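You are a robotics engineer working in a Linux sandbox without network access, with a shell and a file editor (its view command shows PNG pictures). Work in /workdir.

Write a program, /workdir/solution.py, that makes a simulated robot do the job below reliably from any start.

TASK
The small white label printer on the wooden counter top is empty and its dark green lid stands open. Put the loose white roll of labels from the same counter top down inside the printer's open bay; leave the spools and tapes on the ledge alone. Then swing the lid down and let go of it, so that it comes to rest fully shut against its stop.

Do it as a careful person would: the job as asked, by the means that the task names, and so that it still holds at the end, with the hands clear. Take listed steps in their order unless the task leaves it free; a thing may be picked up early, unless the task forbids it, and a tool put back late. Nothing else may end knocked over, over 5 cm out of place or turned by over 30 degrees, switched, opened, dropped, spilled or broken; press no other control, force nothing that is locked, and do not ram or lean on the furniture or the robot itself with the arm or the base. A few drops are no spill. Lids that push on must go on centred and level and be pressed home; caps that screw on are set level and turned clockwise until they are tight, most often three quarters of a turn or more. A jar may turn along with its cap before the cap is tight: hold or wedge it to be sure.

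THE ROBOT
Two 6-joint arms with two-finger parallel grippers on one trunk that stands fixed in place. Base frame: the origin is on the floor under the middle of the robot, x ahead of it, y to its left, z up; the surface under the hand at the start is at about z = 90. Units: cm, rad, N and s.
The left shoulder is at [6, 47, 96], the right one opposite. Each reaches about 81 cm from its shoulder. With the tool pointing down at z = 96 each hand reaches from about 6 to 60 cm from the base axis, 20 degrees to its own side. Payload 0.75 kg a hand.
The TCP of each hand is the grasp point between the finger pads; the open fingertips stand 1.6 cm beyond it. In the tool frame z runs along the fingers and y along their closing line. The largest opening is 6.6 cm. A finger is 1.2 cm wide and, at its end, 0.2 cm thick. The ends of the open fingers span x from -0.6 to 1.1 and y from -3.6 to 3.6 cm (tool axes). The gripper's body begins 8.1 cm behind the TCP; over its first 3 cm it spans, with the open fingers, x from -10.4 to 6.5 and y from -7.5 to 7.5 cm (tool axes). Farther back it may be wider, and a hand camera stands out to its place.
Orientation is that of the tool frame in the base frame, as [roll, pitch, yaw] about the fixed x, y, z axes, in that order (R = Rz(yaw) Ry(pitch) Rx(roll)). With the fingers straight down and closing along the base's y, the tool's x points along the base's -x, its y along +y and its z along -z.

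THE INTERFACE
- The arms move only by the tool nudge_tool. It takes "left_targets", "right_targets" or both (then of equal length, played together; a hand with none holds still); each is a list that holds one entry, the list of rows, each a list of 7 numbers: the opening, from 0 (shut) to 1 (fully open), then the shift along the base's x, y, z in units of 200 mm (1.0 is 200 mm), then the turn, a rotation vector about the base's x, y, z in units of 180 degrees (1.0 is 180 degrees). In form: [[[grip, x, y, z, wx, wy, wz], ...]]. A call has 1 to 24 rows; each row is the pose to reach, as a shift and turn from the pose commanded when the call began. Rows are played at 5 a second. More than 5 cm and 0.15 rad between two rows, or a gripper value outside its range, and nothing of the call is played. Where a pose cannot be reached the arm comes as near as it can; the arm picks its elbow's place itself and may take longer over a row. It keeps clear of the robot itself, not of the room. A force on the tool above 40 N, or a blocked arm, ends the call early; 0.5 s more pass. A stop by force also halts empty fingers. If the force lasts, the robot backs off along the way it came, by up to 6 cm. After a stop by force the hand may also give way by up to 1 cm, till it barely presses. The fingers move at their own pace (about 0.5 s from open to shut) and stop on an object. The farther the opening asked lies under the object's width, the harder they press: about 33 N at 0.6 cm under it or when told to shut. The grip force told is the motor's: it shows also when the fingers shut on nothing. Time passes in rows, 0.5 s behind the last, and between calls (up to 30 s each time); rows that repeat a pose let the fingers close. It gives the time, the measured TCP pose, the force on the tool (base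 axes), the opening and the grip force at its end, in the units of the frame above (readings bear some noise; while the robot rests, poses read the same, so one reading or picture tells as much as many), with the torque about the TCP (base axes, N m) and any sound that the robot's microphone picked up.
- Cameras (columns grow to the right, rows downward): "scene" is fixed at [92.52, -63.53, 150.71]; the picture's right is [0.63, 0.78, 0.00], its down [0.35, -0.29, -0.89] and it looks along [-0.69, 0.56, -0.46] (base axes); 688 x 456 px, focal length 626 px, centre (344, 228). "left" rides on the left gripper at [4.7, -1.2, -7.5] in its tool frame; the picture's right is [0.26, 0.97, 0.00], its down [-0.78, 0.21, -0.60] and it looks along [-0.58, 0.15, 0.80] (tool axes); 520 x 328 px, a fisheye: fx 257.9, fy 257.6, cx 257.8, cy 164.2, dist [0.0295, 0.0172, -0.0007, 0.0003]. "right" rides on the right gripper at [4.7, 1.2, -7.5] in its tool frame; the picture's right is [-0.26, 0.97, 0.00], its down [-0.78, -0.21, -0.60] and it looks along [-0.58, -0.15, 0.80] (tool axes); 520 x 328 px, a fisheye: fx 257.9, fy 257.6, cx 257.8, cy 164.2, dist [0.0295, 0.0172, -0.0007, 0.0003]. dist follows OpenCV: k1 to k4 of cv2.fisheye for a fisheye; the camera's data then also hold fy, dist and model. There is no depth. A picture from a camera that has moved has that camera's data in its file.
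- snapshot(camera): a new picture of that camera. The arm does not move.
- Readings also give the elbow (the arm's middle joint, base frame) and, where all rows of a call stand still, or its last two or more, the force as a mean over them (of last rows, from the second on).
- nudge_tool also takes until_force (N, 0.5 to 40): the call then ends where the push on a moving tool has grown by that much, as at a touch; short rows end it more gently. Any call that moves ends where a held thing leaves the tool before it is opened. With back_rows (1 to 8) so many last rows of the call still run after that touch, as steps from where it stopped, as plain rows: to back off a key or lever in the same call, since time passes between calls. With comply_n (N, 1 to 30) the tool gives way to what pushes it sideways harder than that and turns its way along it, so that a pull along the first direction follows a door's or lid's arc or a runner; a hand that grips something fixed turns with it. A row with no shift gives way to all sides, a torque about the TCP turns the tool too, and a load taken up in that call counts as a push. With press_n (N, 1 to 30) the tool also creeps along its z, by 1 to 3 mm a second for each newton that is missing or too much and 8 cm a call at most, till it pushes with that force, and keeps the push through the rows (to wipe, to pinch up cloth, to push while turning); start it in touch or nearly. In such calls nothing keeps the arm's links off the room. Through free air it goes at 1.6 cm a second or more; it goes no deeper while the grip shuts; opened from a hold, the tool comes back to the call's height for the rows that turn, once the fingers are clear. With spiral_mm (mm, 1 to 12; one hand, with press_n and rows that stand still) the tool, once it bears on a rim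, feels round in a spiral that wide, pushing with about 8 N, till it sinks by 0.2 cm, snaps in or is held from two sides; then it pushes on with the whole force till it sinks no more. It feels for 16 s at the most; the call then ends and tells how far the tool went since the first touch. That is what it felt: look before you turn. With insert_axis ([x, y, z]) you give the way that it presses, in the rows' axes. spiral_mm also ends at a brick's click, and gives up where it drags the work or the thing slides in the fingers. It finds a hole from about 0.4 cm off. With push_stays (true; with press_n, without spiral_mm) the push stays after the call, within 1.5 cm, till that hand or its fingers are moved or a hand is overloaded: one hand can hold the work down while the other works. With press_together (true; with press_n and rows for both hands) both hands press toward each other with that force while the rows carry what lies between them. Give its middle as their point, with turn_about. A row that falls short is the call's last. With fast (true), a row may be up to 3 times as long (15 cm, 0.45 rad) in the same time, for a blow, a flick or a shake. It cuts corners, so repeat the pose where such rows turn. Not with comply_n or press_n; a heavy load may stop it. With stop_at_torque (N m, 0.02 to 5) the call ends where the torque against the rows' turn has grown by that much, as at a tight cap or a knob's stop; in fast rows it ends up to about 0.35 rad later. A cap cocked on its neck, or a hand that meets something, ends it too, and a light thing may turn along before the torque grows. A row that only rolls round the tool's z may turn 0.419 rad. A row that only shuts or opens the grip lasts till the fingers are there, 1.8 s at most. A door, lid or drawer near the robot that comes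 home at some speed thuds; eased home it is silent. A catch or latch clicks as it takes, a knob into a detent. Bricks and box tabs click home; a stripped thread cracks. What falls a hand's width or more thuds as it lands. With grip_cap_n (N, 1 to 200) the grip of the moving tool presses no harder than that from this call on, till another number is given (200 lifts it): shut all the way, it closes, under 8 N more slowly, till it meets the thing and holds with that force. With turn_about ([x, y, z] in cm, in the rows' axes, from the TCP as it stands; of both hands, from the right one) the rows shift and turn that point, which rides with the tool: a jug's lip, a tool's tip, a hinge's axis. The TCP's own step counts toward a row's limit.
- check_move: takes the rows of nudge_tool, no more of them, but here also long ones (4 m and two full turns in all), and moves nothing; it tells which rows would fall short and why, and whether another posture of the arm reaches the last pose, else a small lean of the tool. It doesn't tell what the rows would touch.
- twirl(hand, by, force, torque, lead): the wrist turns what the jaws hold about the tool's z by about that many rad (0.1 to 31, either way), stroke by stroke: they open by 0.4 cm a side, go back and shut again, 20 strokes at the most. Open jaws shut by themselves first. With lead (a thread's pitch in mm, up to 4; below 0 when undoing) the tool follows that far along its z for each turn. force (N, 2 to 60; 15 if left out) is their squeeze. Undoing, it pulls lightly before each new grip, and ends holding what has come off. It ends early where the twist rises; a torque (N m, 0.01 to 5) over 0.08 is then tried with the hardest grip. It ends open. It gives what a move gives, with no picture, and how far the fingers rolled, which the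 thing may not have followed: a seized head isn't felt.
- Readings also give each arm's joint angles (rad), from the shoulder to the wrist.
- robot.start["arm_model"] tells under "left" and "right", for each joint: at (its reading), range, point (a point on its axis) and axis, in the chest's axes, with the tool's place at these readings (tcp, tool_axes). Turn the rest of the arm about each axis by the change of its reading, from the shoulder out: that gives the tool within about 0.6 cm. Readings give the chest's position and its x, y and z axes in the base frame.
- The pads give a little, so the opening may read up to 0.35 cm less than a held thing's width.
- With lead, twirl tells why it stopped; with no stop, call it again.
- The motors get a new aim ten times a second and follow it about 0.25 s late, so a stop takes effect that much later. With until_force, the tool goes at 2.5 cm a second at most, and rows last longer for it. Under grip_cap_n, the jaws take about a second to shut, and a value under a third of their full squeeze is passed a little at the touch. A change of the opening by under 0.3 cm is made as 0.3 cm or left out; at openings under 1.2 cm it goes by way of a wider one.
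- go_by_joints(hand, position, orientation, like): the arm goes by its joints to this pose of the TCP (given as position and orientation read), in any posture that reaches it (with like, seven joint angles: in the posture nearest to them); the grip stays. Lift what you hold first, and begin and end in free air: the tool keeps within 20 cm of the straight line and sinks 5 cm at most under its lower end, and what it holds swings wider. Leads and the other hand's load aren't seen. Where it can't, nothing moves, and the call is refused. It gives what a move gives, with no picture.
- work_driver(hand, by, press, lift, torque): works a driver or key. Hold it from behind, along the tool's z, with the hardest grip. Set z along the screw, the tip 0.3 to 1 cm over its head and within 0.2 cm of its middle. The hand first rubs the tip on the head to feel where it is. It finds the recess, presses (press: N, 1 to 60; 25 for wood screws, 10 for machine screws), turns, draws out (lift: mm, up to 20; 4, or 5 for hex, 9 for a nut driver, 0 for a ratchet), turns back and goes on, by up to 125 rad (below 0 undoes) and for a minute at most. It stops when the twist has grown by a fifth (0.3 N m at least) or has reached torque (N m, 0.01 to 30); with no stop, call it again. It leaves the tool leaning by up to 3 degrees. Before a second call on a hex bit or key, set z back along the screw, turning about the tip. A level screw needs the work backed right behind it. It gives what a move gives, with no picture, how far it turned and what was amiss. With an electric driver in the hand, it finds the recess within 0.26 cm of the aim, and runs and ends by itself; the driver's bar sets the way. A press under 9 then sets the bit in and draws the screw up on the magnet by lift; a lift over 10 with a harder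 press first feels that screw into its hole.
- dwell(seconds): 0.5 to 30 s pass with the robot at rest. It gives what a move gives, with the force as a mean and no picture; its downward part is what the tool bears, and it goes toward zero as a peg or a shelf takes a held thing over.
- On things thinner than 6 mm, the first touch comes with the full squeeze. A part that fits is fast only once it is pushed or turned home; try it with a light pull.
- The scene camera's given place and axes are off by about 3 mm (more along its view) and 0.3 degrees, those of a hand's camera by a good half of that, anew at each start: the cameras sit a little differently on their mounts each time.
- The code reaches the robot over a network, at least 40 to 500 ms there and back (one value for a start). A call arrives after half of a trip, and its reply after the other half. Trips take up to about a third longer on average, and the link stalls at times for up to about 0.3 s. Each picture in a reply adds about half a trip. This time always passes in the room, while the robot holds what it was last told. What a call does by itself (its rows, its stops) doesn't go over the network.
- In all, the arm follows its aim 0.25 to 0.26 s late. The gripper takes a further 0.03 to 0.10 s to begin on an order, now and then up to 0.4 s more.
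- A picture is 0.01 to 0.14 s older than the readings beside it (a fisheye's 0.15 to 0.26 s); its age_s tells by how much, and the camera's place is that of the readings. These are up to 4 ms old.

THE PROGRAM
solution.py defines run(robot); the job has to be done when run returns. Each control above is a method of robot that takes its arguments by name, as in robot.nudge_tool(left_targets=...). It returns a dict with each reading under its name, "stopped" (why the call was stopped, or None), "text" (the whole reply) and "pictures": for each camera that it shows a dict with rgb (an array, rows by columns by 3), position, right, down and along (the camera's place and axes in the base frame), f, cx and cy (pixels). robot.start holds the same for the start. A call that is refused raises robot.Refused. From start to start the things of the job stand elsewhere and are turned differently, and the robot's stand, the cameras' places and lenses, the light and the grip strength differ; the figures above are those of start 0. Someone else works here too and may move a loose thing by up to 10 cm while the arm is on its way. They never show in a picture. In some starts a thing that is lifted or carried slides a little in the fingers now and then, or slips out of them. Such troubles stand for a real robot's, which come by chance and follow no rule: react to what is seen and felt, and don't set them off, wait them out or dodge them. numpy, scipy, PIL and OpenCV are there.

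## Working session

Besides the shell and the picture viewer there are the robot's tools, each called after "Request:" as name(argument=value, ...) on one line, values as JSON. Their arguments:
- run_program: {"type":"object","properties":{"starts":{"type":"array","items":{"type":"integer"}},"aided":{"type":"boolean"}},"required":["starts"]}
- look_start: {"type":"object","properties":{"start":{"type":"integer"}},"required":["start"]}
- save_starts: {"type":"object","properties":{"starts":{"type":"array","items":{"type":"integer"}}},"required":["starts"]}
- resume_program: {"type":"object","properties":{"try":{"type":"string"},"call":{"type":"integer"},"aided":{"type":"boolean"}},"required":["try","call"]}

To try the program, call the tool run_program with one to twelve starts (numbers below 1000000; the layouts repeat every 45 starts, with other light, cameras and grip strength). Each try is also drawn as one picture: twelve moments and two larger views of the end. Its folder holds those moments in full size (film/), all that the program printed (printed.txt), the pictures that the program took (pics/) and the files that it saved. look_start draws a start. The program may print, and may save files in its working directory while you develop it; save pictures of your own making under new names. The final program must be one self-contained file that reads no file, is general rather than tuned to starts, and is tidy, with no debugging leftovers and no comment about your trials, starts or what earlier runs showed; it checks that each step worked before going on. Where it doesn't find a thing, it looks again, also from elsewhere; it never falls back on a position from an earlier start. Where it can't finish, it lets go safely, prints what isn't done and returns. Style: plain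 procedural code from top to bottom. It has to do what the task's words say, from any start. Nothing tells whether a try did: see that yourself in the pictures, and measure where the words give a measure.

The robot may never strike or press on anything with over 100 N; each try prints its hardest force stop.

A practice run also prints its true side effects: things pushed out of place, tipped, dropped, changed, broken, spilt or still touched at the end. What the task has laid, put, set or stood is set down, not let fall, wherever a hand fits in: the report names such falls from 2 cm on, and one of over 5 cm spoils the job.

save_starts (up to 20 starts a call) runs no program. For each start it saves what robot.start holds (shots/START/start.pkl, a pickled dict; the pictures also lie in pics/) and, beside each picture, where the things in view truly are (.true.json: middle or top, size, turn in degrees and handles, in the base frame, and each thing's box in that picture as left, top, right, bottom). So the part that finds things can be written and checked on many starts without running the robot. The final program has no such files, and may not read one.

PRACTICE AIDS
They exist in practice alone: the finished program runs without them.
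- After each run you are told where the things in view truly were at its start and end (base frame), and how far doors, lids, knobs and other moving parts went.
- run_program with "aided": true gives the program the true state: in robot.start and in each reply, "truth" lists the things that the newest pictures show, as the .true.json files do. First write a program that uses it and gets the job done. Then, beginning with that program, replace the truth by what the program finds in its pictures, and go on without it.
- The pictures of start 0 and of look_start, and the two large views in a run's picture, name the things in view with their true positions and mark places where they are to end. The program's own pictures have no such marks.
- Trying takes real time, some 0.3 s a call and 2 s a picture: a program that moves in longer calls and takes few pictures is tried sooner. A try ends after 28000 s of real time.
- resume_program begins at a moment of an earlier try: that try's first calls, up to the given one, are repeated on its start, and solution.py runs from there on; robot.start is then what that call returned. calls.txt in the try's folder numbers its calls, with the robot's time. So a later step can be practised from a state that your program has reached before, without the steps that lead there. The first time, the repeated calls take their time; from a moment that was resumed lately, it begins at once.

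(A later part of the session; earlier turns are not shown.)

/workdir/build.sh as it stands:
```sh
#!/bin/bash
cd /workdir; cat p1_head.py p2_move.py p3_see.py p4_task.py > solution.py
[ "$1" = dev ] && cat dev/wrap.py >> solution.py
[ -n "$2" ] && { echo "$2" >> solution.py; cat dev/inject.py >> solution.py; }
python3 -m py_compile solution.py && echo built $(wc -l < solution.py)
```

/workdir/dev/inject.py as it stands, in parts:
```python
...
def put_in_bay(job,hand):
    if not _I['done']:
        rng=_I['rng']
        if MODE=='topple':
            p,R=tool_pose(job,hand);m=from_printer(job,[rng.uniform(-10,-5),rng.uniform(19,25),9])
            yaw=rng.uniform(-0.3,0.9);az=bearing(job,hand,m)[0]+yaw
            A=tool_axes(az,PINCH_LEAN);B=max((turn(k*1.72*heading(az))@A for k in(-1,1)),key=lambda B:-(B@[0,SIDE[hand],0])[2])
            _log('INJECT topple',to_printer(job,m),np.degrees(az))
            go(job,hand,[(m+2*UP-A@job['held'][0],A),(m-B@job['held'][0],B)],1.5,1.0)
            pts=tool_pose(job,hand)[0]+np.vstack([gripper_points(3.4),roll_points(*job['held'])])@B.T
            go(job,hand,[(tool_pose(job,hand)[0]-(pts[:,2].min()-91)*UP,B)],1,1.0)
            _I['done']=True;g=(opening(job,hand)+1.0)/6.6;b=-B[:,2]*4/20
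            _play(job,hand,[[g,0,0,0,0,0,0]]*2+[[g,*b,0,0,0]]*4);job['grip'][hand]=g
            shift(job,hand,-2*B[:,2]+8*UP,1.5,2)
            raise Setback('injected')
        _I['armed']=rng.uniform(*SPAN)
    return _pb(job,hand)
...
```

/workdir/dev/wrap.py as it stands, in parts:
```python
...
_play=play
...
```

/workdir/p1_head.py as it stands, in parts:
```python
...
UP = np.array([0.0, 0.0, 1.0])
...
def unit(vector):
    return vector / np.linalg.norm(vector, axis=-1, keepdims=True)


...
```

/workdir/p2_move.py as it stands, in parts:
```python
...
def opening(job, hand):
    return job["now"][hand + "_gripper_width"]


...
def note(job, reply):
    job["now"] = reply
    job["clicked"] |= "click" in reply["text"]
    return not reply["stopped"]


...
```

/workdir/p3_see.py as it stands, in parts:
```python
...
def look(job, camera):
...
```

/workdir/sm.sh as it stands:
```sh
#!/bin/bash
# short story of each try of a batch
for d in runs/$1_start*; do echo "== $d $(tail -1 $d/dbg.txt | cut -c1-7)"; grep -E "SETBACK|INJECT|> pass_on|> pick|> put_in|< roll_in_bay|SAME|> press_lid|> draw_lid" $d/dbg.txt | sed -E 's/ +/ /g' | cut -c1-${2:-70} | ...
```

```bash
cd /workdir && awk '$1>116 && $1<137' runs/016_start20/dbg.txt | cut -c1-220; awk '$1>28 && $1<57' runs/016_start20/dbg.txt | cut -c1-200
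```

```text
 116.5   look 20 left T roll [48.6, 13.8, 92.7] 0 -88.0 lid 97.9 [59.4, 2.0, 99.3]
 116.5   seek_roll ([48.89 14.3  92.88], [-0.01 -0.01  1.  ])
 118.5   gl l [-6.89 11.28  8.99] miss [ 0.2  -0.04  0.55] lean 18 d 51.7 F 9 w 4.19 
 120.9   look 21 left T roll [48.6, 13.8, 92.7] 0 -88.0 lid 97.9 [59.4, 2.0, 99.3]
 120.9   seek_roll ([48.88 14.22 92.83], [-0.01 -0.    1.  ])
 123.1   gl l [-6.87 10.87  6.55] miss [ 0.06 -0.05  0.11] lean 18 d 51.1 F 8 w 4.19 
 127.3   look 22 left T roll [48.4, 13.5, 92.8] 2 -90.0 lid 97.9 [59.4, 2.0, 99.3]
 127.3   held [0.26 2.05 0.11] [-0.28 -0.01 -0.96]  centre [-4.84 11.79  2.88] tilt 2 true-est [-0.16 -0.29 -0.08] w 2.39
 129.4   gl l [-7.06 11.    6.41] miss [-0.29  0.13 -1.36] lean 17 d 51.3 F 20 w 2.39 
 130.9   gl l [-6.84 10.77  7.11] miss [-0.07 -0.09 -0.66] lean 17 d 51.6 F 16 w 2.39 
 133.0   !! stopped in row 3 (left hand): the held thing left the tool; the commanded pose is now the measured one [] [4.9, -2.7, 2.8]
 133.0   gl l [-6.59 10.85  7.56] miss [ 0.18 -0.01 -0.21] lean 17 d 51.9 F 6 w 0.0 STOPPED
 134.2   look 23 left T roll [48.4, 13.2, 92.7] 0 -93.0 lid 97.9 [59.4, 2.0, 99.3]
 134.2   SETBACK the roll is not in the fingers
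 136.8  gl l [-6.72 10.76 18.5 ] miss [-0.09 -0.05  0.5 ] lean 18 d 56.8 F 31 w 0.0 
 136.8  > inspect_printer left
  29.8   gl l [-11.3   21.87   6.5 ] miss [-0.3   0.12 -1.39] lean 17 d 41.7 F 12 w 2.53 
  31.3   gl l [-10.99  21.72   7.03] miss [ 0.01 -0.03 -0.86] lean 18 d 42.0 F 10 w 2.53 
  33.8   look 7 left T roll [43.3, 25.5, 94.7] 1 -81.0 lid 97.9 [59.4, 2.0, 99.3]
  33.8   held [0.23 2.24 0.19] [-0.29 -0.01 -0.96]  centre [-9.87 23.75  4.78] tilt 2 true-est [-0.23 -0.25 -0.08] w 2.53
  33.8  INJECT topple [-6.1  23.17  9.  ] -27.21815861757659
  39.4  gl l [-4.22 25.74 12.7 ] miss [ 0.23 -0.3   1.92] lean 98 d 44.7 F 5 w 2.53 
  40.7  gl l [-4.57 26.   10.59] miss [-0.13 -0.04 -0.19] lean 98 d 45.1 F 15 w 2.53 
  46.5  gl l [-3.06 31.85 15.35] miss [ 0.6  -0.01 -1.94] lean 99 d 47.4 F 11 w 3.54 
  47.8  gl l [-3.53 31.94 17.6 ] miss [0.13 0.07 0.31] lean 98 d 47.4 F 15 w 3.54 
  47.8  > inspect_printer left
  51.7   !!  ['heard: thud'] [-19.7, 23.6, -17.5]
  51.7   gl l [-8.24  5.33 20.56] miss [-0.36  0.14  1.56] lean 22 d 59.0 F 35 w 3.52 
  52.8   gl l [-7.58  4.75 16.96] miss [ 0.31 -0.43 -2.04] lean 21 d 58.0 F 36 w 3.52 
  53.9   gl l [-7.84  5.04 18.56] miss [ 0.04 -0.15 -0.44] lean 23 d 58.1 F 11 w 3.52 
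  56.6   look 8 left T roll [47.6, 20.6, 92.7] 0 -99.0 lid 97.9 [59.4, 2.0, 99.3]
  56.6   mount [-0.11 -0.14  0.22]
  56.6   register [ 1.61  0.03 -0.45] [ 0.35  0.56 -0.09] lid 97.9 share 0.81
  56.6  > roll_in_bay {}
  56.6   seek_roll None
  56.6  > find_roll
  56.6   look 9 scene T roll [47.6, 20.6, 92.7] 0 -99.0 lid 97.9 [59.4, 2.0, 99.3]
  56.6   seek_roll ([47.92 20.76 92.74], [0.   0.02 1.  ])
  56.6  < find_roll ([47.92 20.76 92.74], [0.   0.02 1.  ])
  56.6  > inspect_printer left
```

View /workdir/runs/016_start19/film.png

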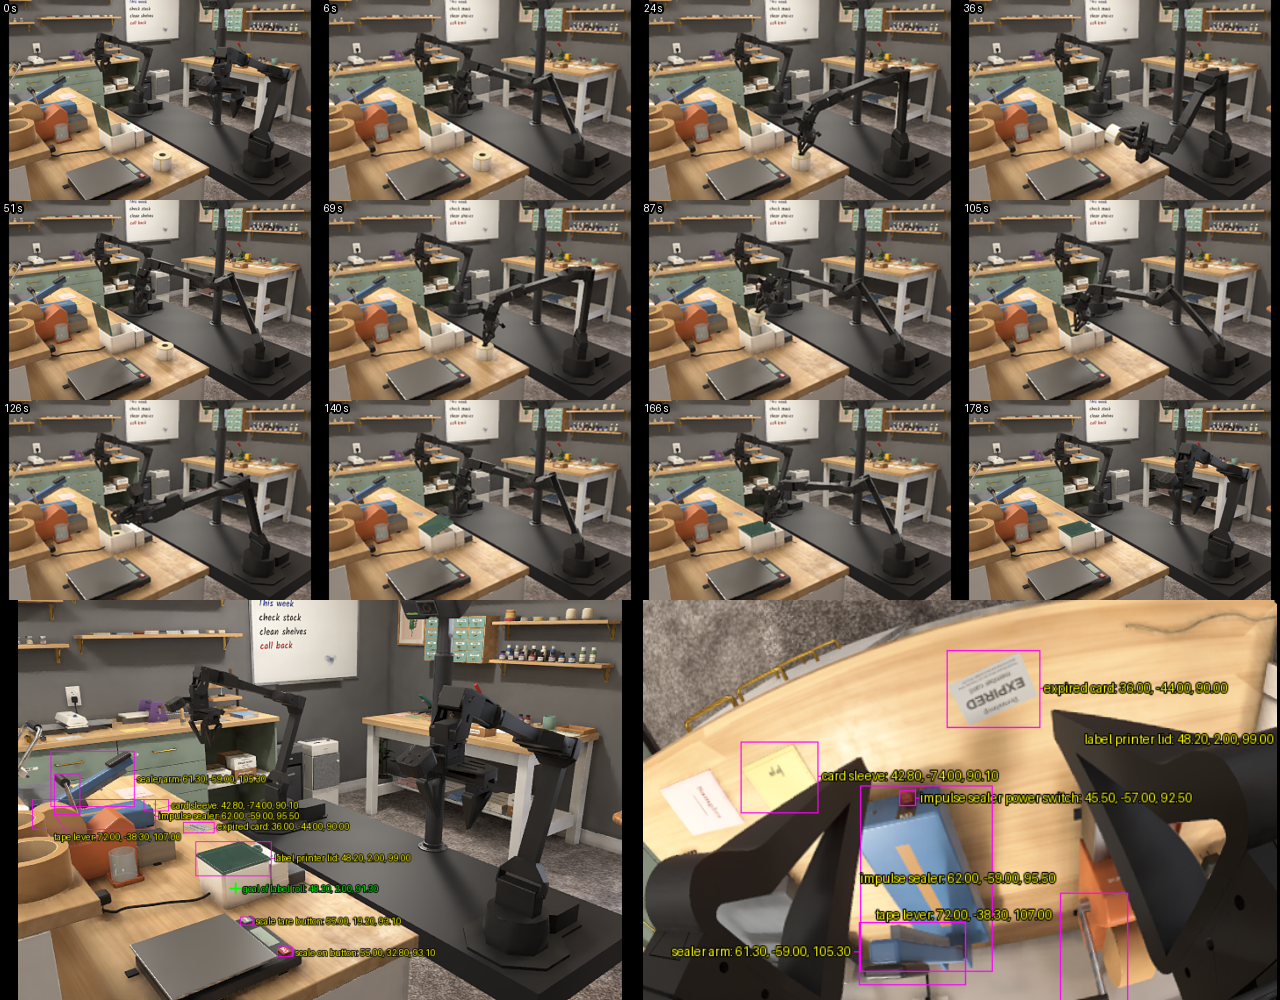

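```bash
cd /workdir && python3 - <<'E'
s=open('dev/inject.py').read()
s=s.replace("k*1.72*heading","k*1.36*heading")
s=s.replace("(pts[:,2].min()-91)*UP,B)],1,1.0)","(pts[:,2].min()-90.4)*UP,B)],0.6,0.4)")
s=s.replace("""b=-B[:,2]*4/20
            _play(job,hand,[[g,0,0,0,0,0,0]]*2+[[g,*b,0,0,0]]*4);job['grip'][hand]=g""","""b=unit(B@job['held'][1]*[1,1,0])/20
            _play(job,hand,[[g,0,0,0,0,0,0]]*5+[[g,*b*k*0.5,0,0,0] for k in range(1,13)]);job['grip'][hand]=g;look(job,'scene')""")
open('dev/inject.py','w').write(s)
E
./build.sh dev "MODE='topple';SEED=0"
```

```text
built 1217
```

Request:
run_program(starts=[19,21], aided=true)

```text
start 19: the program ran to its end; ended at 178 s after 127 calls; force stops 0; side effects: none; picture: runs/017_start19/film.png
truly, at the start (base frame, cm): label roll middle [42.7, 28.6, 92.7], turned -140.0 degrees; label roll bay top [48.2, 2.0, 91.3], turned -90.0 degrees; label printer lid middle [55.0, 2.0, 105.4], turned to 97.9 degrees (shut 0.0, open 100.0); expired card middle [36.0, -44.0, 90.0], turned -78.0 degrees; impulse sealer power switch middle [45.5, -57.0, 92.5], slid to -0.0 (shut 0.0, open 1.4); sealer arm middle [61.3, -59.0, 105.3], turned to -0.0 degrees (shut 0.0, open 24.0); scale on button middle [55.0, 32.8, 93.1], slid to -0.0 (shut 0.0, open 0.2); card sleeve middle [42.8, -74.0, 90.1], turned -87.0 degrees; impulse sealer middle [62.0, -59.0, 95.5], turned -90.0 degrees; tape lever middle [72.0, -38.3, 107.0], turned to -0.0 degrees (shut 0.0, open 65.0); scale tare button middle [55.0, 19.2, 93.1], slid to -0.0 (shut 0.0, open 0.2)
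truly, at the end (base frame, cm): label roll bay top [48.3, 2.0, 91.3], turned -90.0 degrees; label printer lid middle [48.2, 2.0, 99.0], turned to -0.0 degrees (shut 0.0, open 100.0); expired card middle [36.0, -44.0, 90.0], turned -78.0 degrees; impulse sealer power switch middle [45.5, -57.0, 92.5], slid to -0.0 (shut 0.0, open 1.4); sealer arm middle [61.3, -59.0, 105.3], turned to -0.0 degrees (shut 0.0, open 24.0); scale on button middle [55.0, 32.8, 93.1], slid to -0.0 (shut 0.0, open 0.2); card sleeve middle [42.8, -74.0, 90.1], turned -87.0 degrees; impulse sealer middle [62.0, -59.0, 95.5], turned -90.0 degrees; tape lever middle [72.0, -38.3, 107.0], turned to -0.0 degrees (shut 0.0, open 65.0)
truly, parts that move: label printer lid turns from 0 (shut) to 100 (open) degrees: 97.9 at the start, -0 to 97.9 on the way, -0 at the end; impulse sealer power switch slides from 0 (shut) to 14 (open) mm: -0 at the start, -0 to -0 on the way, -0 at the end; sealer arm turns from 0 (shut) to 24 (open) degrees: -0 at the start, -0 to -0 on the way, -0 at the end; scale on button slides from 0 (shut) to 2 (open) mm: -0 at the start, -0 to -0 on the way, -0 at the end; tape lever turns from 0 (shut) to 65 (open) degrees: -0 at the start, -0 to -0 on the way, -0 at the end; scale tare button slides from 0 (shut) to 2 (open) mm: -0 at the start, -0 to -0 on the way, -0 at the end; label button slides from 0 (shut) to 2 (open) mm: -0 at the start, -0 to -0 on the way, -0 at the end; top card drawer slides from 0 (shut) to 390 (open) mm: 0 at the start, 0 to 0 on the way, 0 at the end
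Trying again: injected
Done: the roll is in the bay and the lid is shut.

start 21: the program ran to its end; ended at 264 s after 168 calls; force stops 0; side effects: none; picture: runs/017_start21/film.png
truly, at the start (base frame, cm): label roll middle [37.7, 28.4, 92.7], turned 94.0 degrees; label roll bay top [48.2, 2.0, 91.3], turned -90.0 degrees; label printer lid middle [55.0, 2.0, 105.4], turned to 97.9 degrees (shut 0.0, open 100.0); expired card middle [36.0, -44.0, 90.0], turned -78.0 degrees; impulse sealer power switch middle [45.5, -57.0, 92.5], slid to -0.0 (shut 0.0, open 1.4); sealer arm middle [61.3, -59.0, 105.3], turned to -0.0 degrees (shut 0.0, open 24.0); scale on button middle [55.0, 32.8, 93.1], slid to -0.0 (shut 0.0, open 0.2); card sleeve middle [42.8, -74.0, 90.1], turned -87.0 degrees; impulse sealer middle [62.0, -59.0, 95.5], turned -90.0 degrees; tape lever middle [72.0, -38.3, 107.0], turned to -0.0 degrees (shut 0.0, open 65.0); scale tare button middle [55.0, 19.2, 93.1], slid to -0.0 (shut 0.0, open 0.2)
truly, at the end (base frame, cm): label roll bay top [48.3, 2.0, 91.3], turned -90.0 degrees; label printer lid middle [48.2, 2.0, 99.0], turned to -0.0 degrees (shut 0.0, open 100.0); expired card middle [36.0, -44.0, 90.0], turned -78.0 degrees; impulse sealer power switch middle [45.5, -57.0, 92.5], slid to -0.0 (shut 0.0, open 1.4); sealer arm middle [61.3, -59.0, 105.3], turned to -0.0 degrees (shut 0.0, open 24.0); scale on button middle [55.0, 32.8, 93.1], slid to -0.0 (shut 0.0, open 0.2); card sleeve middle [42.8, -74.0, 90.1], turned -87.0 degrees; impulse sealer middle [62.0, -59.0, 95.5], turned -90.0 degrees; tape lever middle [72.0, -38.3, 107.0], turned to -0.0 degrees (shut 0.0, open 65.0); scale tare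 button middle [55.0, 19.2, 93.1], slid to -0.0 (shut 0.0, open 0.2)
truly, parts that move: label printer lid turns from 0 (shut) to 100 (open) degrees: 97.9 at the start, -0 to 97.9 on the way, -0 at the end; impulse sealer power switch slides from 0 (shut) to 14 (open) mm: -0 at the start, -0 to -0 on the way, -0 at the end; sealer arm turns from 0 (shut) to 24 (open) degrees: -0 at the start, -0 to -0 on the way, -0 at the end; scale on button slides from 0 (shut) to 2 (open) mm: -0 at the start, -0 to -0 on the way, -0 at the end; tape lever turns from 0 (shut) to 65 (open) degrees: -0 at the start, -0 to -0 on the way, -0 at the end; scale tare button slides from 0 (shut) to 2 (open) mm: -0 at the start, -0 to -0 on the way, -0 at the end; label button slides from 0 (shut) to 2 (open) mm: -0 at the start, -0 to -0 on the way, -0 at the end; top card drawer slides from 0 (shut) to 390 (open) mm: 0 at the start, 0 to 0 on the way, 0 at the end
Trying again: injected
Trying again: stopped in row 6 (left hand): the held thing left the tool; the commanded pose is now the measured one
Done: the roll is in the bay and the lid is shut.
```

```bash
cd /workdir && for d in runs/017_start*; do echo == $d; awk '$1>29 && $1<62' $d/dbg.txt | cut -c1-170 | grep -vE "mount|register"; done; ./sm.sh 017 100;  awk '$1>62' runs/017_start21/dbg.txt | grep -E "look|held|SETB|gl " | cut -c1-150 | head -60
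```

```text
== runs/017_start19
  30.2   look 7 left T roll [42.9, 28.1, 95.0] 1 -143.0 lid 97.9 [54.4, 2.0, 99.3]
  30.2   held [0.29 2.05 0.18] [-0.29 -0.01 -0.96]  centre [-4.9  26.35  5.4 ] tilt 4 true-est [-0.6  -0.25 -0.4 ] w 2.39
  30.2  INJECT topple [-8.73 20.59  9.  ] -0.8185414359353427
  34.9  gl l [-8.33 22.82 13.19] miss [ 0.17 -0.27  1.52] lean 78 d 29.8 F 6 w 2.39 
  36.1  gl l [-8.55 23.12 11.67] miss [-0.05  0.03  0.  ] lean 79 d 29.6 F 4 w 2.39 
  38.5  gl l [-8.61 23.17  7.24] miss [-0.06  0.05  0.06] lean 79 d 28.7 F 6 w 2.39 
  42.5  look 8 scene T roll [38.1, 26.6, 93.8] 78 -150.0 lid 97.9 [54.4, 2.0, 99.3]
  44.7  gl l [-8.92 31.12 14.65] miss [ 0.09  0.16 -0.89] lean 79 d 30.6 F 10 w 3.38 
  46.1  gl l [-8.77 31.15 18.11] miss [0.15 0.03 0.11] lean 79 d 32.1 F 9 w 3.38 
  46.1  > inspect_printer left
  49.3   gl l [-8.07  5.28 19.48] miss [-0.19  0.09  0.48] lean 19 d 56.4 F 28 w 3.38 
  51.8   look 9 left T roll [38.1, 24.9, 92.7] 0 -104.0 lid 97.9 [54.4, 2.0, 99.3]
  51.8  > roll_in_bay {}
  51.8   seek_roll None
  51.8  > find_roll
  51.8   look 10 scene T roll [38.1, 24.9, 92.7] 0 -104.0 lid 97.9 [54.4, 2.0, 99.3]
  51.8   seek_roll ([38.36 24.69 92.77], [0.03 0.04 1.  ])
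  51.8  < find_roll ([38.36 24.69 92.77], [0.03 0.04 1.  ])
  51.8  > inspect_printer left
  56.6   look 11 left T roll [38.1, 24.9, 92.7] 0 -104.0 lid 97.9 [54.4, 2.0, 99.3]
  56.6  > pick left ([38.36 24.69 92.77], [0.03 0.04 1.  ])
  59.3   gl l [-14.96  24.14  17.1 ] miss [ 0.23 -0.04  0.4 ] lean 19 d 40.9 F 15 w 6.59 
  60.4   look 12 left T roll [38.1, 24.9, 92.7] 0 -104.0 lid 97.9 [54.4, 2.0, 99.3]
  60.4   seek_roll ([38.98 24.85 93.21], [-0.03  0.01  1.  ])
== runs/017_start21
  31.2   gl l [-12.12  24.19   6.23] miss [-0.27  0.18 -1.31] lean 16 d 37.1 F 11 w 2.47 
  32.7   gl l [-11.9   23.91   7.24] miss [-0.04 -0.1  -0.3 ] lean 18 d 37.5 F 11 w 2.47 
  33.9   look 7 left T roll [37.6, 27.9, 94.5] 1 90.0 lid 97.9 [54.4, 2.0, 99.3]
  33.9   held [0.25 2.1  0.03] [-0.29 -0.01 -0.96]  centre [-10.95  25.85   4.45] tilt 1 true-est [0.15 0.05 0.05] w 2.47
  33.9  INJECT topple [-8.9  21.42  9.  ] -3.5567837653596683
  38.9  gl l [-8.43 23.49 13.2 ] miss [ 0.15 -0.26  1.51] lean 78 d 29.9 F 6 w 2.47 
  40.2  gl l [-8.56 23.74 11.6 ] miss [ 0.02 -0.01 -0.09] lean 79 d 29.9 F 4 w 2.47 
  42.8  gl l [-8.58 23.77  7.24] miss [-0.02  0.03  0.04] lean 79 d 29.0 F 6 w 2.44 
  47.9  look 8 scene T roll [39.9, 29.6, 93.8] 79 157.0 lid 97.9 [54.4, 2.0, 99.3]
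  50.4  gl l [-8.66 31.71 14.57] miss [ 0.34  0.14 -0.89] lean 79 d 31.5 F 11 w 3.46 
  52.0  gl l [-8.55 31.76 18.01] miss [0.11 0.05 0.01] lean 79 d 33.2 F 11 w 3.46 
  52.0  > inspect_printer left
  55.3   gl l [-8.12  5.13 19.61] miss [-0.24 -0.05  0.61] lean 19 d 57.2 F 27 w 3.46 
  58.9   look 9 left T roll [39.7, 31.2, 92.7] 0 120.0 lid 97.9 [54.4, 2.0, 99.3]
  58.9  > roll_in_bay {}
  58.9   seek_roll None
  58.9  > find_roll
  58.9   look 10 scene T roll [39.7, 31.2, 92.7] 0 120.0 lid 97.9 [54.4, 2.0, 99.3]
  58.9   seek_roll None
== runs/017_start19  178.3 
 7.4 > pick left ([42.87 28.36 92.71], [0.02 0.03 1. ])| 30.2 INJECT topple [-8.73 20.59 9. ] -0.8185414359353427| 56.6 > pick left ([38.36 24.69 92.77], [0.03 0.04 1. ])| 84.7 > put_in_bay left| 117.8 < roll_in_bay ([48.5 2.48 94.26], [-0. 0.01 1. ])| 121.7 > draw_lid_down left| 141.5 > press_lid left|
== runs/017_start21  263.7 
 7.9 > pick left ([37.84 28.33 92.77], [ 0.03 -0.03 1. ])| 33.9 INJECT topple [-8.9 21.42 9. ] -3.5567837653596683| 74.1 > pick left ([40.02 31.4 92.91], [-0.01 -0.01 1. ])| 99.7 > put_in_bay left| 102.6 SETBACK stopped in row 6 (left hand): the held thing left the tool; the commanded pose is now| 127.0 > pick left ([41.46 24.19 92.81], [-0.01 -0.01 1. ])| 153.4 > put_in_bay left| 191.2 < roll_in_bay ([48.63 2.54 94.22], [-0. 0.01 1. ])| 195.7 > draw_lid_down left| 216.7 > press_lid left|
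  65.9   gl l [-15.61  26.47  25.7 ] miss [ 0.58 -0.29 -0.32] lean 1 d 51.8 F 20 w 6.55 
  68.5   look 11 left T roll [39.7, 31.2, 92.7] 0 120.0 lid 97.9 [54.4, 2.0, 99.3]
  71.5   gl l [-8.35  5.6  19.29] miss [-0.47  0.42  0.29] lean 20 d 56.5 F 24 w 6.55 
  74.1   look 12 left T roll [39.7, 31.2, 92.7] 0 120.0 lid 97.9 [54.4, 2.0, 99.3]
  77.6   gl l [-13.96  28.79  16.61] miss [ 0.12 -0.38 -0.09] lean 18 d 40.2 F 15 w 6.55 
  78.8   look 13 left T roll [39.7, 31.2, 92.7] 0 120.0 lid 97.9 [54.4, 2.0, 99.3]
  81.4   gl l [-10.83  27.31  11.65] miss [-0.33  0.13  0.95] lean 20 d 38.4 F 7 w 4.16 
  83.8   look 14 left T roll [39.7, 31.2, 92.7] 0 120.0 lid 97.9 [54.4, 2.0, 99.3]
  85.7   gl l [-9.89 26.92  8.52] miss [0.18 0.03 0.19] lean 19 d 37.9 F 6 w 4.16 
  88.2   look 15 left T roll [39.7, 31.2, 92.7] 0 120.0 lid 97.9 [54.4, 2.0, 99.3]
  90.5   gl l [-9.7  26.69  6.46] miss [-0.   -0.02  0.12] lean 19 d 37.0 F 7 w 4.16 
  94.8   look 16 left T roll [39.9, 30.7, 92.8] 2 116.0 lid 97.9 [54.4, 2.0, 99.3]
  94.8   held [0.3  2.17 0.25] [-0.29 -0.   -0.96]  centre [-8.61 28.62  2.8 ] tilt 2 true-est [ 0.11  0.08 -0.  ] w 2.6
  96.9   gl l [-9.87 26.77  6.39] miss [-0.36  0.16 -1.49] lean 17 d 37.4 F 10 w 2.57 
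  98.4   gl l [-9.48 26.61  7.43] miss [ 0.03  0.   -0.45] lean 18 d 37.9 F 10 w 2.57 
  99.7   look 17 left T roll [39.9, 30.8, 94.5] 1 116.0 lid 97.9 [54.4, 2.0, 99.3]
  99.7   held [0.25 2.22 0.24] [-0.29 -0.   -0.96]  centre [-8.57 28.64  4.43] tilt 2 true-est [0.07 0.16 0.07] w 2.57
 102.6   !! stopped in row 6 (left hand): the held thing left the tool; the commanded pose is now the measured one [] [-0.8, -0.8, -0.9]
 102.6   gl l [-8.06 18.7   8.6 ] miss [-0.9   5.96 -8.82] lean 19 d 42.8 F 1 w 0.0 STOPPED
 102.6   SETBACK stopped in row 6 (left hand): the held thing left the tool; the commanded pose is now the measured one
 104.9  gl l [-7.79 18.59 16.74] miss [ 0.27 -0.11 -1.26] lean 18 d 48.1 F 9 w 0.0 
 106.9   gl l [-8.16  5.35 20.5 ] miss [-0.28  0.17  1.5 ] lean 22 d 56.7 F 27 w 0.0 
 108.0   gl l [-7.95  5.16 19.09] miss [-0.07 -0.02  0.09] lean 20 d 56.7 F 15 w 0.0 
 111.8   look 18 left T roll [41.2, 24.0, 92.7] 0 89.0 lid 97.9 [54.4, 2.0, 99.3]
 111.8   look 19 scene T roll [41.2, 24.0, 92.7] 0 89.0 lid 97.9 [54.4, 2.0, 99.3]
 118.6   gl l [-15.64  26.31  25.53] miss [ 0.55 -0.45 -0.49] lean 1 d 51.6 F 18 w 6.58 
 121.3   look 20 left T roll [41.2, 24.0, 92.7] 0 89.0 lid 97.9 [54.4, 2.0, 99.3]
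 124.4   gl l [-8.34  5.99 19.21] miss [-0.47  0.8   0.21] lean 20 d 56.2 F 21 w 6.58 
 127.0   look 21 left T roll [41.2, 24.0, 92.7] 0 89.0 lid 97.9 [54.4, 2.0, 99.3]
 129.9   gl l [-12.52  22.09  16.15] miss [ 0.11 -0.59 -0.45] lean 17 d 43.6 F 18 w 6.58 
 131.1   look 22 left T roll [41.2, 24.0, 92.7] 0 89.0 lid 97.9 [54.4, 2.0, 99.3]
 133.8   gl l [-9.45 20.57 11.85] miss [-0.14  0.23  1.18] lean 21 d 42.4 F 8 w 4.19 
 134.9   gl l [-9.28 20.45 10.59] miss [ 0.03  0.11 -0.08] lean 19 d 42.3 F 6 w 4.19 
 136.1   look 23 left T roll [41.2, 24.0, 92.7] 0 89.0 lid 97.9 [54.4, 2.0, 99.3]
 138.1   gl l [-8.78 19.97  8.43] miss [ 0.15 -0.04  0.15] lean 18 d 42.0 F 7 w 4.19 
 140.5   look 24 left T roll [41.2, 24.0, 92.7] 0 89.0 lid 97.9 [54.4, 2.0, 99.3]
 142.9   gl l [-8.65 19.8   6.51] miss [-0.04  0.01  0.22] lean 19 d 41.1 F 7 w 4.19 
 147.2   look 25 left T roll [41.1, 23.6, 92.8] 0 86.0 lid 97.9 [54.4, 2.0, 99.3]
 147.2   held [0.24 2.12 0.13] [-0.31 -0.01 -0.95]  centre [-7.36 21.58  2.68] tilt 1 true-est [0.06 0.02 0.12] w 2.47
 149.4   gl l [-8.71 19.84  6.24] miss [-0.26  0.14 -1.37] lean 17 d 41.5 F 8 w 2.47 
 150.9   gl l [-8.55 19.72  6.76] miss [-0.1   0.02 -0.85] lean 18 d 41.7 F 11 w 2.47 
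 153.4   look 26 left T roll [41.3, 23.5, 95.0] 1 86.0 lid 97.9 [54.4, 2.0, 99.3]
 153.4   held [0.22 2.17 0.1 ] [-0.3  -0.01 -0.95]  centre [-7.24 21.47  4.89] tilt 2 true-est [0.14 0.03 0.11] w 2.47
 157.9   gl l [-6.99 12.14 18.48] miss [ 0.19 -0.02  1.2 ] lean 19 d 52.6 F 21 w 2.42 
 159.1   gl l [-7.14 12.03 17.56] miss [ 0.04 -0.13  0.28] lean 18 d 52.6 F 9 w 2.42 
 162.5   gl l [-1.6  -1.03 17.96] miss [-0.02  0.24 -0.59] lean 36 d 57.9 F 18 w 2.42 
 164.9   look 27 left T roll [48.5, 1.9, 105.6] 21 96.0 lid 97.9 [54.4, 2.0, 99.3]
 164.9   held [0.21 2.1  0.1 ] [-0.27 -0.04 -0.96]  centre [ 0.06 -0.12 15.46] tilt 22 true-est [0.04 0.02 0.14] w 2.42
 167.1   gl l [-1.72 -1.41 16.85] miss [-0.22 -0.14  0.43] lean 34 d 57.9 F 9 w 2.42 
 170.4   gl l [-1.3  -1.38 13.47] miss [0.07 0.03 0.12] lean 31 d 57.8 F 4 w 2.42 
 172.4   gl l [-1.1  -1.37 10.36] miss [-0.03  0.14 -0.25] lean 28 d 57.8 F 21 w 2.42 
 173.7   look 28 left T roll [48.4, 2.2, 97.2] 11 97.0 lid 97.9 [54.4, 2.0, 99.3]
 173.7   held [0.2  2.1  0.08] [-0.27 -0.04 -0.96]  centre [-0.04  0.17  7.21] tilt 12 true-est [ 0.04  0.03 -0.01] w 2.42
 175.9    gl l [-0.76 -1.5   8.75] miss [-0.12  0.06 -0.08] lean 27 d 57.8 F 24 w 2.42 
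 177.7    gl l [-0.6  -1.62  7.71] miss [-0.02 -0.    0.17] lean 26 d 57.9 F 27 w 2.42 
 181.7     gl l [-0.98 -1.14  8.04] miss [ 0.38 -0.22 -2.49] lean 24 d 58.0 F 24 w 3.3 
 183.7     gl l [-1.29 -0.9  10.49] miss [ 0.07  0.02 -0.04] lean 26 d 58.0 F 23 w 3.3 
 185.4     gl l [-2.7   0.25 16.24] miss [ 0.11 -0.19  0.1 ] lean 28 d 58.2 F 10 w 3.3 
 186.8   gl l [-2.68  0.18 18.24] miss [ 0.02 -0.07  0.24] lean 31 d 58.0 F 22 w 3.3 
 188.5   gl l [-7.68  4.98 19.71] miss [ 0.2  -0.2   0.71] lean 21 d 57.2 F 29 w 3.3 
```

```bash
cd /workdir && python3 - <<'E'
s=open('dev/inject.py').read()
s=s.replace("_I['done']=True;g=(opening(job,hand)+1.0)/6.6;b=","_I['done']=True;g=5.4/6.6;b=")
s=s.replace("[[g,0,0,0,0,0,0]]*5+[[g,*b*k*0.5,0,0,0] for k in range(1,13)]","[[g,0,0,0,0,0,0]]*5+[[g,*b*k*2,0,0,0] for k in range(1,5)]")
open('dev/inject.py','w').write(s)
E
./build.sh dev "MODE='topple';SEED=0"
```

```text
built 1217
```

Request:
run_program(starts=[19,20], aided=true)

```text
start 19: the program ran to its end; ended at 201 s after 144 calls; force stops 0; side effects: none; picture: runs/018_start19/film.png
truly, at the start (base frame, cm): label roll middle [42.7, 28.6, 92.7], turned -140.0 degrees; label roll bay top [48.2, 2.0, 91.3], turned -90.0 degrees; label printer lid middle [55.0, 2.0, 105.4], turned to 97.9 degrees (shut 0.0, open 100.0); expired card middle [36.0, -44.0, 90.0], turned -78.0 degrees; impulse sealer power switch middle [45.5, -57.0, 92.5], slid to -0.0 (shut 0.0, open 1.4); sealer arm middle [61.3, -59.0, 105.3], turned to -0.0 degrees (shut 0.0, open 24.0); scale on button middle [55.0, 32.8, 93.1], slid to -0.0 (shut 0.0, open 0.2); card sleeve middle [42.8, -74.0, 90.1], turned -87.0 degrees; impulse sealer middle [62.0, -59.0,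 95.5], turned -90.0 degrees; tape lever middle [72.0, -38.3, 107.0], turned to -0.0 degrees (shut 0.0, open 65.0); scale tare button middle [55.0, 19.2, 93.1], slid to -0.0 (shut 0.0, open 0.2)
truly, at the end (base frame, cm): label roll bay top [48.3, 2.0, 91.3], turned -90.0 degrees; label printer lid middle [48.2, 2.0, 99.0], turned to -0.0 degrees (shut 0.0, open 100.0); expired card middle [36.0, -44.0, 90.0], turned -78.0 degrees; impulse sealer power switch middle [45.5, -57.0, 92.5], slid to -0.0 (shut 0.0, open 1.4); sealer arm middle [61.3, -59.0, 105.3], turned to -0.0 degrees (shut 0.0, open 24.0); scale on button middle [55.0, 32.8, 93.1], slid to -0.0 (shut 0.0, open 0.2); card sleeve middle [42.8, -74.0, 90.1], turned -87.0 degrees; impulse sealer middle [62.0, -59.0, 95.5], turned -90.0 degrees; tape lever middle [72.0, -38.3, 107.0], turned to -0.0 degrees (shut 0.0, open 65.0); scale tare button middle [55.0, 19.2, 93.1], slid to -0.0 (shut 0.0, open 0.2)
truly, parts that move: label printer lid turns from 0 (shut) to 100 (open) degrees: 97.9 at the start, -0 to 97.9 on the way, -0 at the end; impulse sealer power switch slides from 0 (shut) to 14 (open) mm: -0 at the start, -0 to -0 on the way, -0 at the end; sealer arm turns from 0 (shut) to 24 (open) degrees: -0 at the start, -0 to -0 on the way, -0 at the end; scale on button slides from 0 (shut) to 2 (open) mm: -0 at the start, -0 to -0 on the way, -0 at the end; tape lever turns from 0 (shut) to 65 (open) degrees: -0 at the start, -0 to -0 on the way, -0 at the end; scale tare button slides from 0 (shut) to 2 (open) mm: -0 at the start, -0 to -0 on the way, -0 at the end; label button slides from 0 (shut) to 2 (open) mm: -0 at the start, -0 to -0 on the way, -0 at the end; top card drawer slides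 from 0 (shut) to 390 (open) mm: 0 at the start, 0 to 0 on the way, 0 at the end
Trying again: the roll is not where it was
Trying again: injected
Done: the roll is in the bay and the lid is shut.

start 20: the program ran to its end; ended at 200 s after 134 calls; force stops 0; side effects: none; picture: runs/018_start20/film.png
truly, at the start (base frame, cm): label roll middle [43.1, 25.8, 92.7], turned -79.0 degrees; label printer lid middle [60.0, 2.0, 105.4], turned to 97.9 degrees (shut 0.0, open 100.0); expired card middle [41.0, -44.0, 90.0], turned -78.0 degrees; impulse sealer power switch middle [50.5, -57.0, 92.5], slid to -0.0 (shut 0.0, open 1.4); sealer arm middle [66.3, -59.0, 105.3], turned to -0.0 degrees (shut 0.0, open 24.0); scale on button middle [60.0, 32.8, 93.1], slid to -0.0 (shut 0.0, open 0.2); card sleeve middle [47.8, -74.0, 90.1], turned -87.0 degrees
truly, at the end (base frame, cm): label printer lid middle [53.2, 2.0, 99.0], turned to -0.0 degrees (shut 0.0, open 100.0); expired card middle [41.0, -44.0, 90.0], turned -78.0 degrees; impulse sealer power switch middle [50.5, -57.0, 92.5], slid to -0.0 (shut 0.0, open 1.4); sealer arm middle [66.3, -59.0, 105.3], turned to -0.0 degrees (shut 0.0, open 24.0); scale on button middle [60.0, 32.8, 93.1], slid to -0.0 (shut 0.0, open 0.2); card sleeve middle [47.8, -74.0, 90.1], turned -87.0 degrees
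truly, parts that move: label printer lid turns from 0 (shut) to 100 (open) degrees: 97.9 at the start, -0 to 97.9 on the way, -0 at the end; impulse sealer power switch slides from 0 (shut) to 14 (open) mm: -0 at the start, -0 to -0 on the way, -0 at the end; sealer arm turns from 0 (shut) to 24 (open) degrees: -0 at the start, -0 to -0 on the way, -0 at the end; scale on button slides from 0 (shut) to 2 (open) mm: -0 at the start, -0 to -0 on the way, -0 at the end; label button slides from 0 (shut) to 2 (open) mm: -0 at the start, -0 to -0 on the way, -0 at the end; scale tare button slides from 0 (shut) to 2 (open) mm: -0 at the start, -0 to -0 on the way, -0 at the end; top card drawer slides from 0 (shut) to 390 (open) mm: 0 at the start, 0 to 0 on the way, 0 at the end; scale pan slides from 0 (shut) to 13 (open) mm: 0.1 at the start, 0.1 to 0.1 on the way, 0.1 at the end
Trying again: injected
Done: the roll is in the bay and the lid is shut.
```

```bash
cd /workdir && for d in runs/018_start*; do echo == $d; grep -A22 INJECT $d/dbg.txt | cut -c1-150 | grep -E "look|gl |INJ|seek"; done; ./sm.sh 018 100
```

```text
== runs/018_start19
  45.6  INJECT topple [-8.73 20.59  9.  ] -0.8185414359353427
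  51.1  gl l [-8.33 22.93 13.36] miss [ 0.19 -0.14  1.59] lean 78 d 29.7 F 5 w 2.47 
  52.3  gl l [-8.49 23.07 11.74] miss [ 0.02 -0.01 -0.03] lean 79 d 29.6 F 5 w 2.49 
  54.7  gl l [-8.42 23.11  7.22] miss [ 0.07  0.04 -0.1 ] lean 78 d 28.9 F 7 w 2.49 
  57.3  look 12 scene T roll [37.8, 29.2, 93.4] 87 -174.0 lid 97.9 [54.4, 2.0, 99.3]
  59.5  gl l [-8.89 33.   14.53] miss [ 0.22  0.09 -0.98] lean 79 d 30.8 F 12 w 5.4 
  60.9  gl l [-8.71 33.14 17.99] miss [ 0.18  0.14 -0.01] lean 79 d 32.4 F 11 w 5.4 
  64.1   gl l [-8.22  5.23 19.54] miss [-0.34  0.04  0.54] lean 19 d 56.4 F 27 w 5.38 
  66.6   look 13 left T roll [39.8, 23.8, 92.7] 0 -90.0 lid 97.9 [54.4, 2.0, 99.3]
  66.6   seek_roll None
  66.6   look 14 scene T roll [39.8, 23.8, 92.7] 0 -90.0 lid 97.9 [54.4, 2.0, 99.3]
  66.6   seek_roll ([40.04 23.62 92.75], [0.02 0.03 1.  ])
  71.5   look 15 left T roll [39.8, 23.8, 92.7] 0 -90.0 lid 97.9 [54.4, 2.0, 99.3]
== runs/018_start20
  38.1  INJECT topple [-7.09 24.37  9.  ] -29.08132176663874
  42.8  gl l [-5.55 26.34 13.44] miss [ 0.2  -0.02  1.61] lean 78 d 45.3 F 6 w 2.53 
  44.1  gl l [-5.92 26.42 11.54] miss [-0.17  0.05 -0.29] lean 79 d 45.3 F 18 w 2.53 
  46.4  gl l [-5.81 26.46  7.84] miss [0.11 0.04 0.49] lean 79 d 45.0 F 5 w 2.53 
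  50.6  look 8 scene T roll [49.5, 32.7, 93.6] 90 -25.0 lid 97.9 [59.4, 2.0, 99.3]
  53.1  gl l [-1.51 35.3  13.14] miss [ 0.49  0.21 -2.25] lean 79 d 51.0 F 10 w 5.45 
  54.4  gl l [-1.81 35.18 15.5 ] miss [0.19 0.09 0.11] lean 79 d 51.0 F 11 w 5.45 
  55.7  gl l [-1.66 35.22 17.95] miss [ 0.15  0.04 -0.05] lean 78 d 51.8 F 11 w 5.45 
  59.0   gl l [-8.33  5.1  21.04] miss [-0.45 -0.09  2.04] lean 23 d 59.2 F 36 w 5.45 
  60.1   gl l [-7.74  4.6  17.04] miss [ 0.15 -0.58 -1.96] lean 22 d 57.9 F 36 w 5.45 
  61.2   gl l [-7.8   5.18 18.68] miss [ 0.08 -0.   -0.32] lean 23 d 57.9 F 12 w 5.45 
  63.9   look 9 left T roll [47.9, 25.5, 92.7] 0 -83.0 lid 97.9 [59.4, 2.0, 99.3]
  63.9   seek_roll None
  63.9   look 10 scene T roll [47.9, 25.5, 92.7] 0 -83.0 lid 97.9 [59.4, 2.0, 99.3]
  63.9   seek_roll ([48.31 25.65 92.79], [-0.    0.02  1.  ])
== runs/018_start19  200.8 
 7.2 > pick left ([42.87 28.36 92.71], [0.02 0.03 1. ])| 15.6 SETBACK the roll is not where it was| 22.9 > pick left ([43.65 34.6 92.79], [0.03 0.05 1. ])| 45.6 INJECT topple [-8.73 20.59 9. ] -0.8185414359353427| 71.5 > pick left ([40.04 23.62 92.75], [0.02 0.03 1. ])| 101.1 > put_in_bay left| 142.9 < roll_in_bay ([48.76 2.26 94.2 ], [0.01 0.01 1. ])| 146.9 > draw_lid_down left| 166.6 > press_lid left|
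== runs/018_start20  200.0 
 7.9 > pick left ([43.51 26.04 92.81], [0. 0.02 1. ])| 38.1 INJECT topple [-7.09 24.37 9. ] -29.08132176663874| 69.0 > pick left ([48.31 25.65 92.79], [-0. 0.02 1. ])| 96.2 > put_in_bay left| 136.5 < roll_in_bay ([53.19 2.64 94.28], [0. 0.01 1. ])| 140.9 > draw_lid_down left| 163.0 > press_lid left|
```

```bash
cd /workdir && python3 - <<'E'
s=open('dev/inject.py').read()
s=s.replace("g=5.4/6.6;b=","g=4.1/6.6;b=")
s=s.replace("_play(job,hand,[[g,0,0,0,0,0,0]]*5+[[g,*b*k*2,0,0,0] for k in range(1,5)])","note(job,job['robot'].nudge_tool(fast=True,**{hand+'_targets':[np.array([[g,0,0,0,0,0,0]]*5+[[g,*b*10,0,0,0]]*5).tolist()]}))")
open('dev/inject.py','w').write(s)
E
./build.sh dev "MODE='topple';SEED=0"
```

```text
built 1217
```

Request:
run_program(starts=[19,20], aided=true)

```text
start 19: the program ran to its end; ended at 177 s after 125 calls; force stops 0; side effects: none; picture: runs/019_start19/film.png
truly, at the start (base frame, cm): label roll middle [42.7, 28.6, 92.7], turned -140.0 degrees; label roll bay top [48.2, 2.0, 91.3], turned -90.0 degrees; label printer lid middle [55.0, 2.0, 105.4], turned to 97.9 degrees (shut 0.0, open 100.0); expired card middle [36.0, -44.0, 90.0], turned -78.0 degrees; impulse sealer power switch middle [45.5, -57.0, 92.5], slid to -0.0 (shut 0.0, open 1.4); sealer arm middle [61.3, -59.0, 105.3], turned to -0.0 degrees (shut 0.0, open 24.0); scale on button middle [55.0, 32.8, 93.1], slid to -0.0 (shut 0.0, open 0.2); card sleeve middle [42.8, -74.0, 90.1], turned -87.0 degrees; impulse sealer middle [62.0, -59.0, 95.5], turned -90.0 degrees; tape lever middle [72.0, -38.3, 107.0], turned to -0.0 degrees (shut 0.0, open 65.0); scale tare button middle [55.0, 19.2, 93.1], slid to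 -0.0 (shut 0.0, open 0.2)
truly, at the end (base frame, cm): label roll bay top [48.3, 2.0, 91.3], turned -90.0 degrees; label printer lid middle [48.2, 2.0, 99.0], turned to -0.0 degrees (shut 0.0, open 100.0); expired card middle [36.0, -44.0, 90.0], turned -78.0 degrees; impulse sealer power switch middle [45.5, -57.0, 92.5], slid to -0.0 (shut 0.0, open 1.4); sealer arm middle [61.3, -59.0, 105.3], turned to -0.0 degrees (shut 0.0, open 24.0); scale on button middle [55.0, 32.8, 93.1], slid to -0.0 (shut 0.0, open 0.2); card sleeve middle [42.8, -74.0, 90.1], turned -87.0 degrees; impulse sealer middle [62.0, -59.0, 95.5], turned -90.0 degrees; tape lever middle [72.0, -38.3, 107.0], turned to -0.0 degrees (shut 0.0, open 65.0)
truly, parts that move: label printer lid turns from 0 (shut) to 100 (open) degrees: 97.9 at the start, -0 to 98.9 on the way, -0 at the end; impulse sealer power switch slides from 0 (shut) to 14 (open) mm: -0 at the start, -0 to -0 on the way, -0 at the end; sealer arm turns from 0 (shut) to 24 (open) degrees: -0 at the start, -0 to -0 on the way, -0 at the end; scale on button slides from 0 (shut) to 2 (open) mm: -0 at the start, -0 to -0 on the way, -0 at the end; tape lever turns from 0 (shut) to 65 (open) degrees: -0 at the start, -0 to -0 on the way, -0 at the end; scale tare button slides from 0 (shut) to 2 (open) mm: -0 at the start, -0 to -0 on the way, -0 at the end; label button slides from 0 (shut) to 2 (open) mm: -0 at the start, -0 to -0 on the way, -0 at the end; top card drawer slides from 0 (shut) to 390 (open) mm: 0 at the start, 0 to 0 on the way, 0 at the end
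Trying again: injected
Done: the roll is in the bay and the lid is shut.

start 20: the program ran to its end; ended at 229 s after 150 calls; force stops 0; side effects: none; picture: runs/019_start20/film.png
truly, at the start (base frame, cm): label roll middle [43.1, 25.8, 92.7], turned -79.0 degrees; label printer lid middle [60.0, 2.0, 105.4], turned to 97.9 degrees (shut 0.0, open 100.0); expired card middle [41.0, -44.0, 90.0], turned -78.0 degrees; impulse sealer power switch middle [50.5, -57.0, 92.5], slid to -0.0 (shut 0.0, open 1.4); sealer arm middle [66.3, -59.0, 105.3], turned to -0.0 degrees (shut 0.0, open 24.0); scale on button middle [60.0, 32.8, 93.1], slid to -0.0 (shut 0.0, open 0.2); card sleeve middle [47.8, -74.0, 90.1], turned -87.0 degrees
truly, at the end (base frame, cm): label printer lid middle [53.2, 2.0, 99.0], turned to -0.0 degrees (shut 0.0, open 100.0); expired card middle [41.0, -44.0, 90.0], turned -78.0 degrees; impulse sealer power switch middle [50.5, -57.0, 92.5], slid to -0.0 (shut 0.0, open 1.4); sealer arm middle [66.3, -59.0, 105.3], turned to -0.0 degrees (shut 0.0, open 24.0); scale on button middle [60.0, 32.8, 93.1], slid to -0.0 (shut 0.0, open 0.2); card sleeve middle [47.8, -74.0, 90.1], turned -87.0 degrees
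truly, parts that move: label printer lid turns from 0 (shut) to 100 (open) degrees: 97.9 at the start, -0 to 97.9 on the way, -0 at the end; impulse sealer power switch slides from 0 (shut) to 14 (open) mm: -0 at the start, -0 to -0 on the way, -0 at the end; sealer arm turns from 0 (shut) to 24 (open) degrees: -0 at the start, -0 to -0 on the way, -0 at the end; scale on button slides from 0 (shut) to 2 (open) mm: -0 at the start, -0 to -0 on the way, -0 at the end; label button slides from 0 (shut) to 2 (open) mm: -0 at the start, -0 to -0 on the way, -0 at the end; scale tare button slides from 0 (shut) to 2 (open) mm: -0 at the start, -0 to -0 on the way, -0 at the end; top card drawer slides from 0 (shut) to 390 (open) mm: 0 at the start, 0 to 0 on the way, 0 at the end; scale pan slides from 0 (shut) to 13 (open) mm: 0.1 at the start, 0.1 to 0.1 on the way, 0.1 at the end
Trying again: the roll is not where it was
Trying again: injected
Done: the roll is in the bay and the lid is shut.
```

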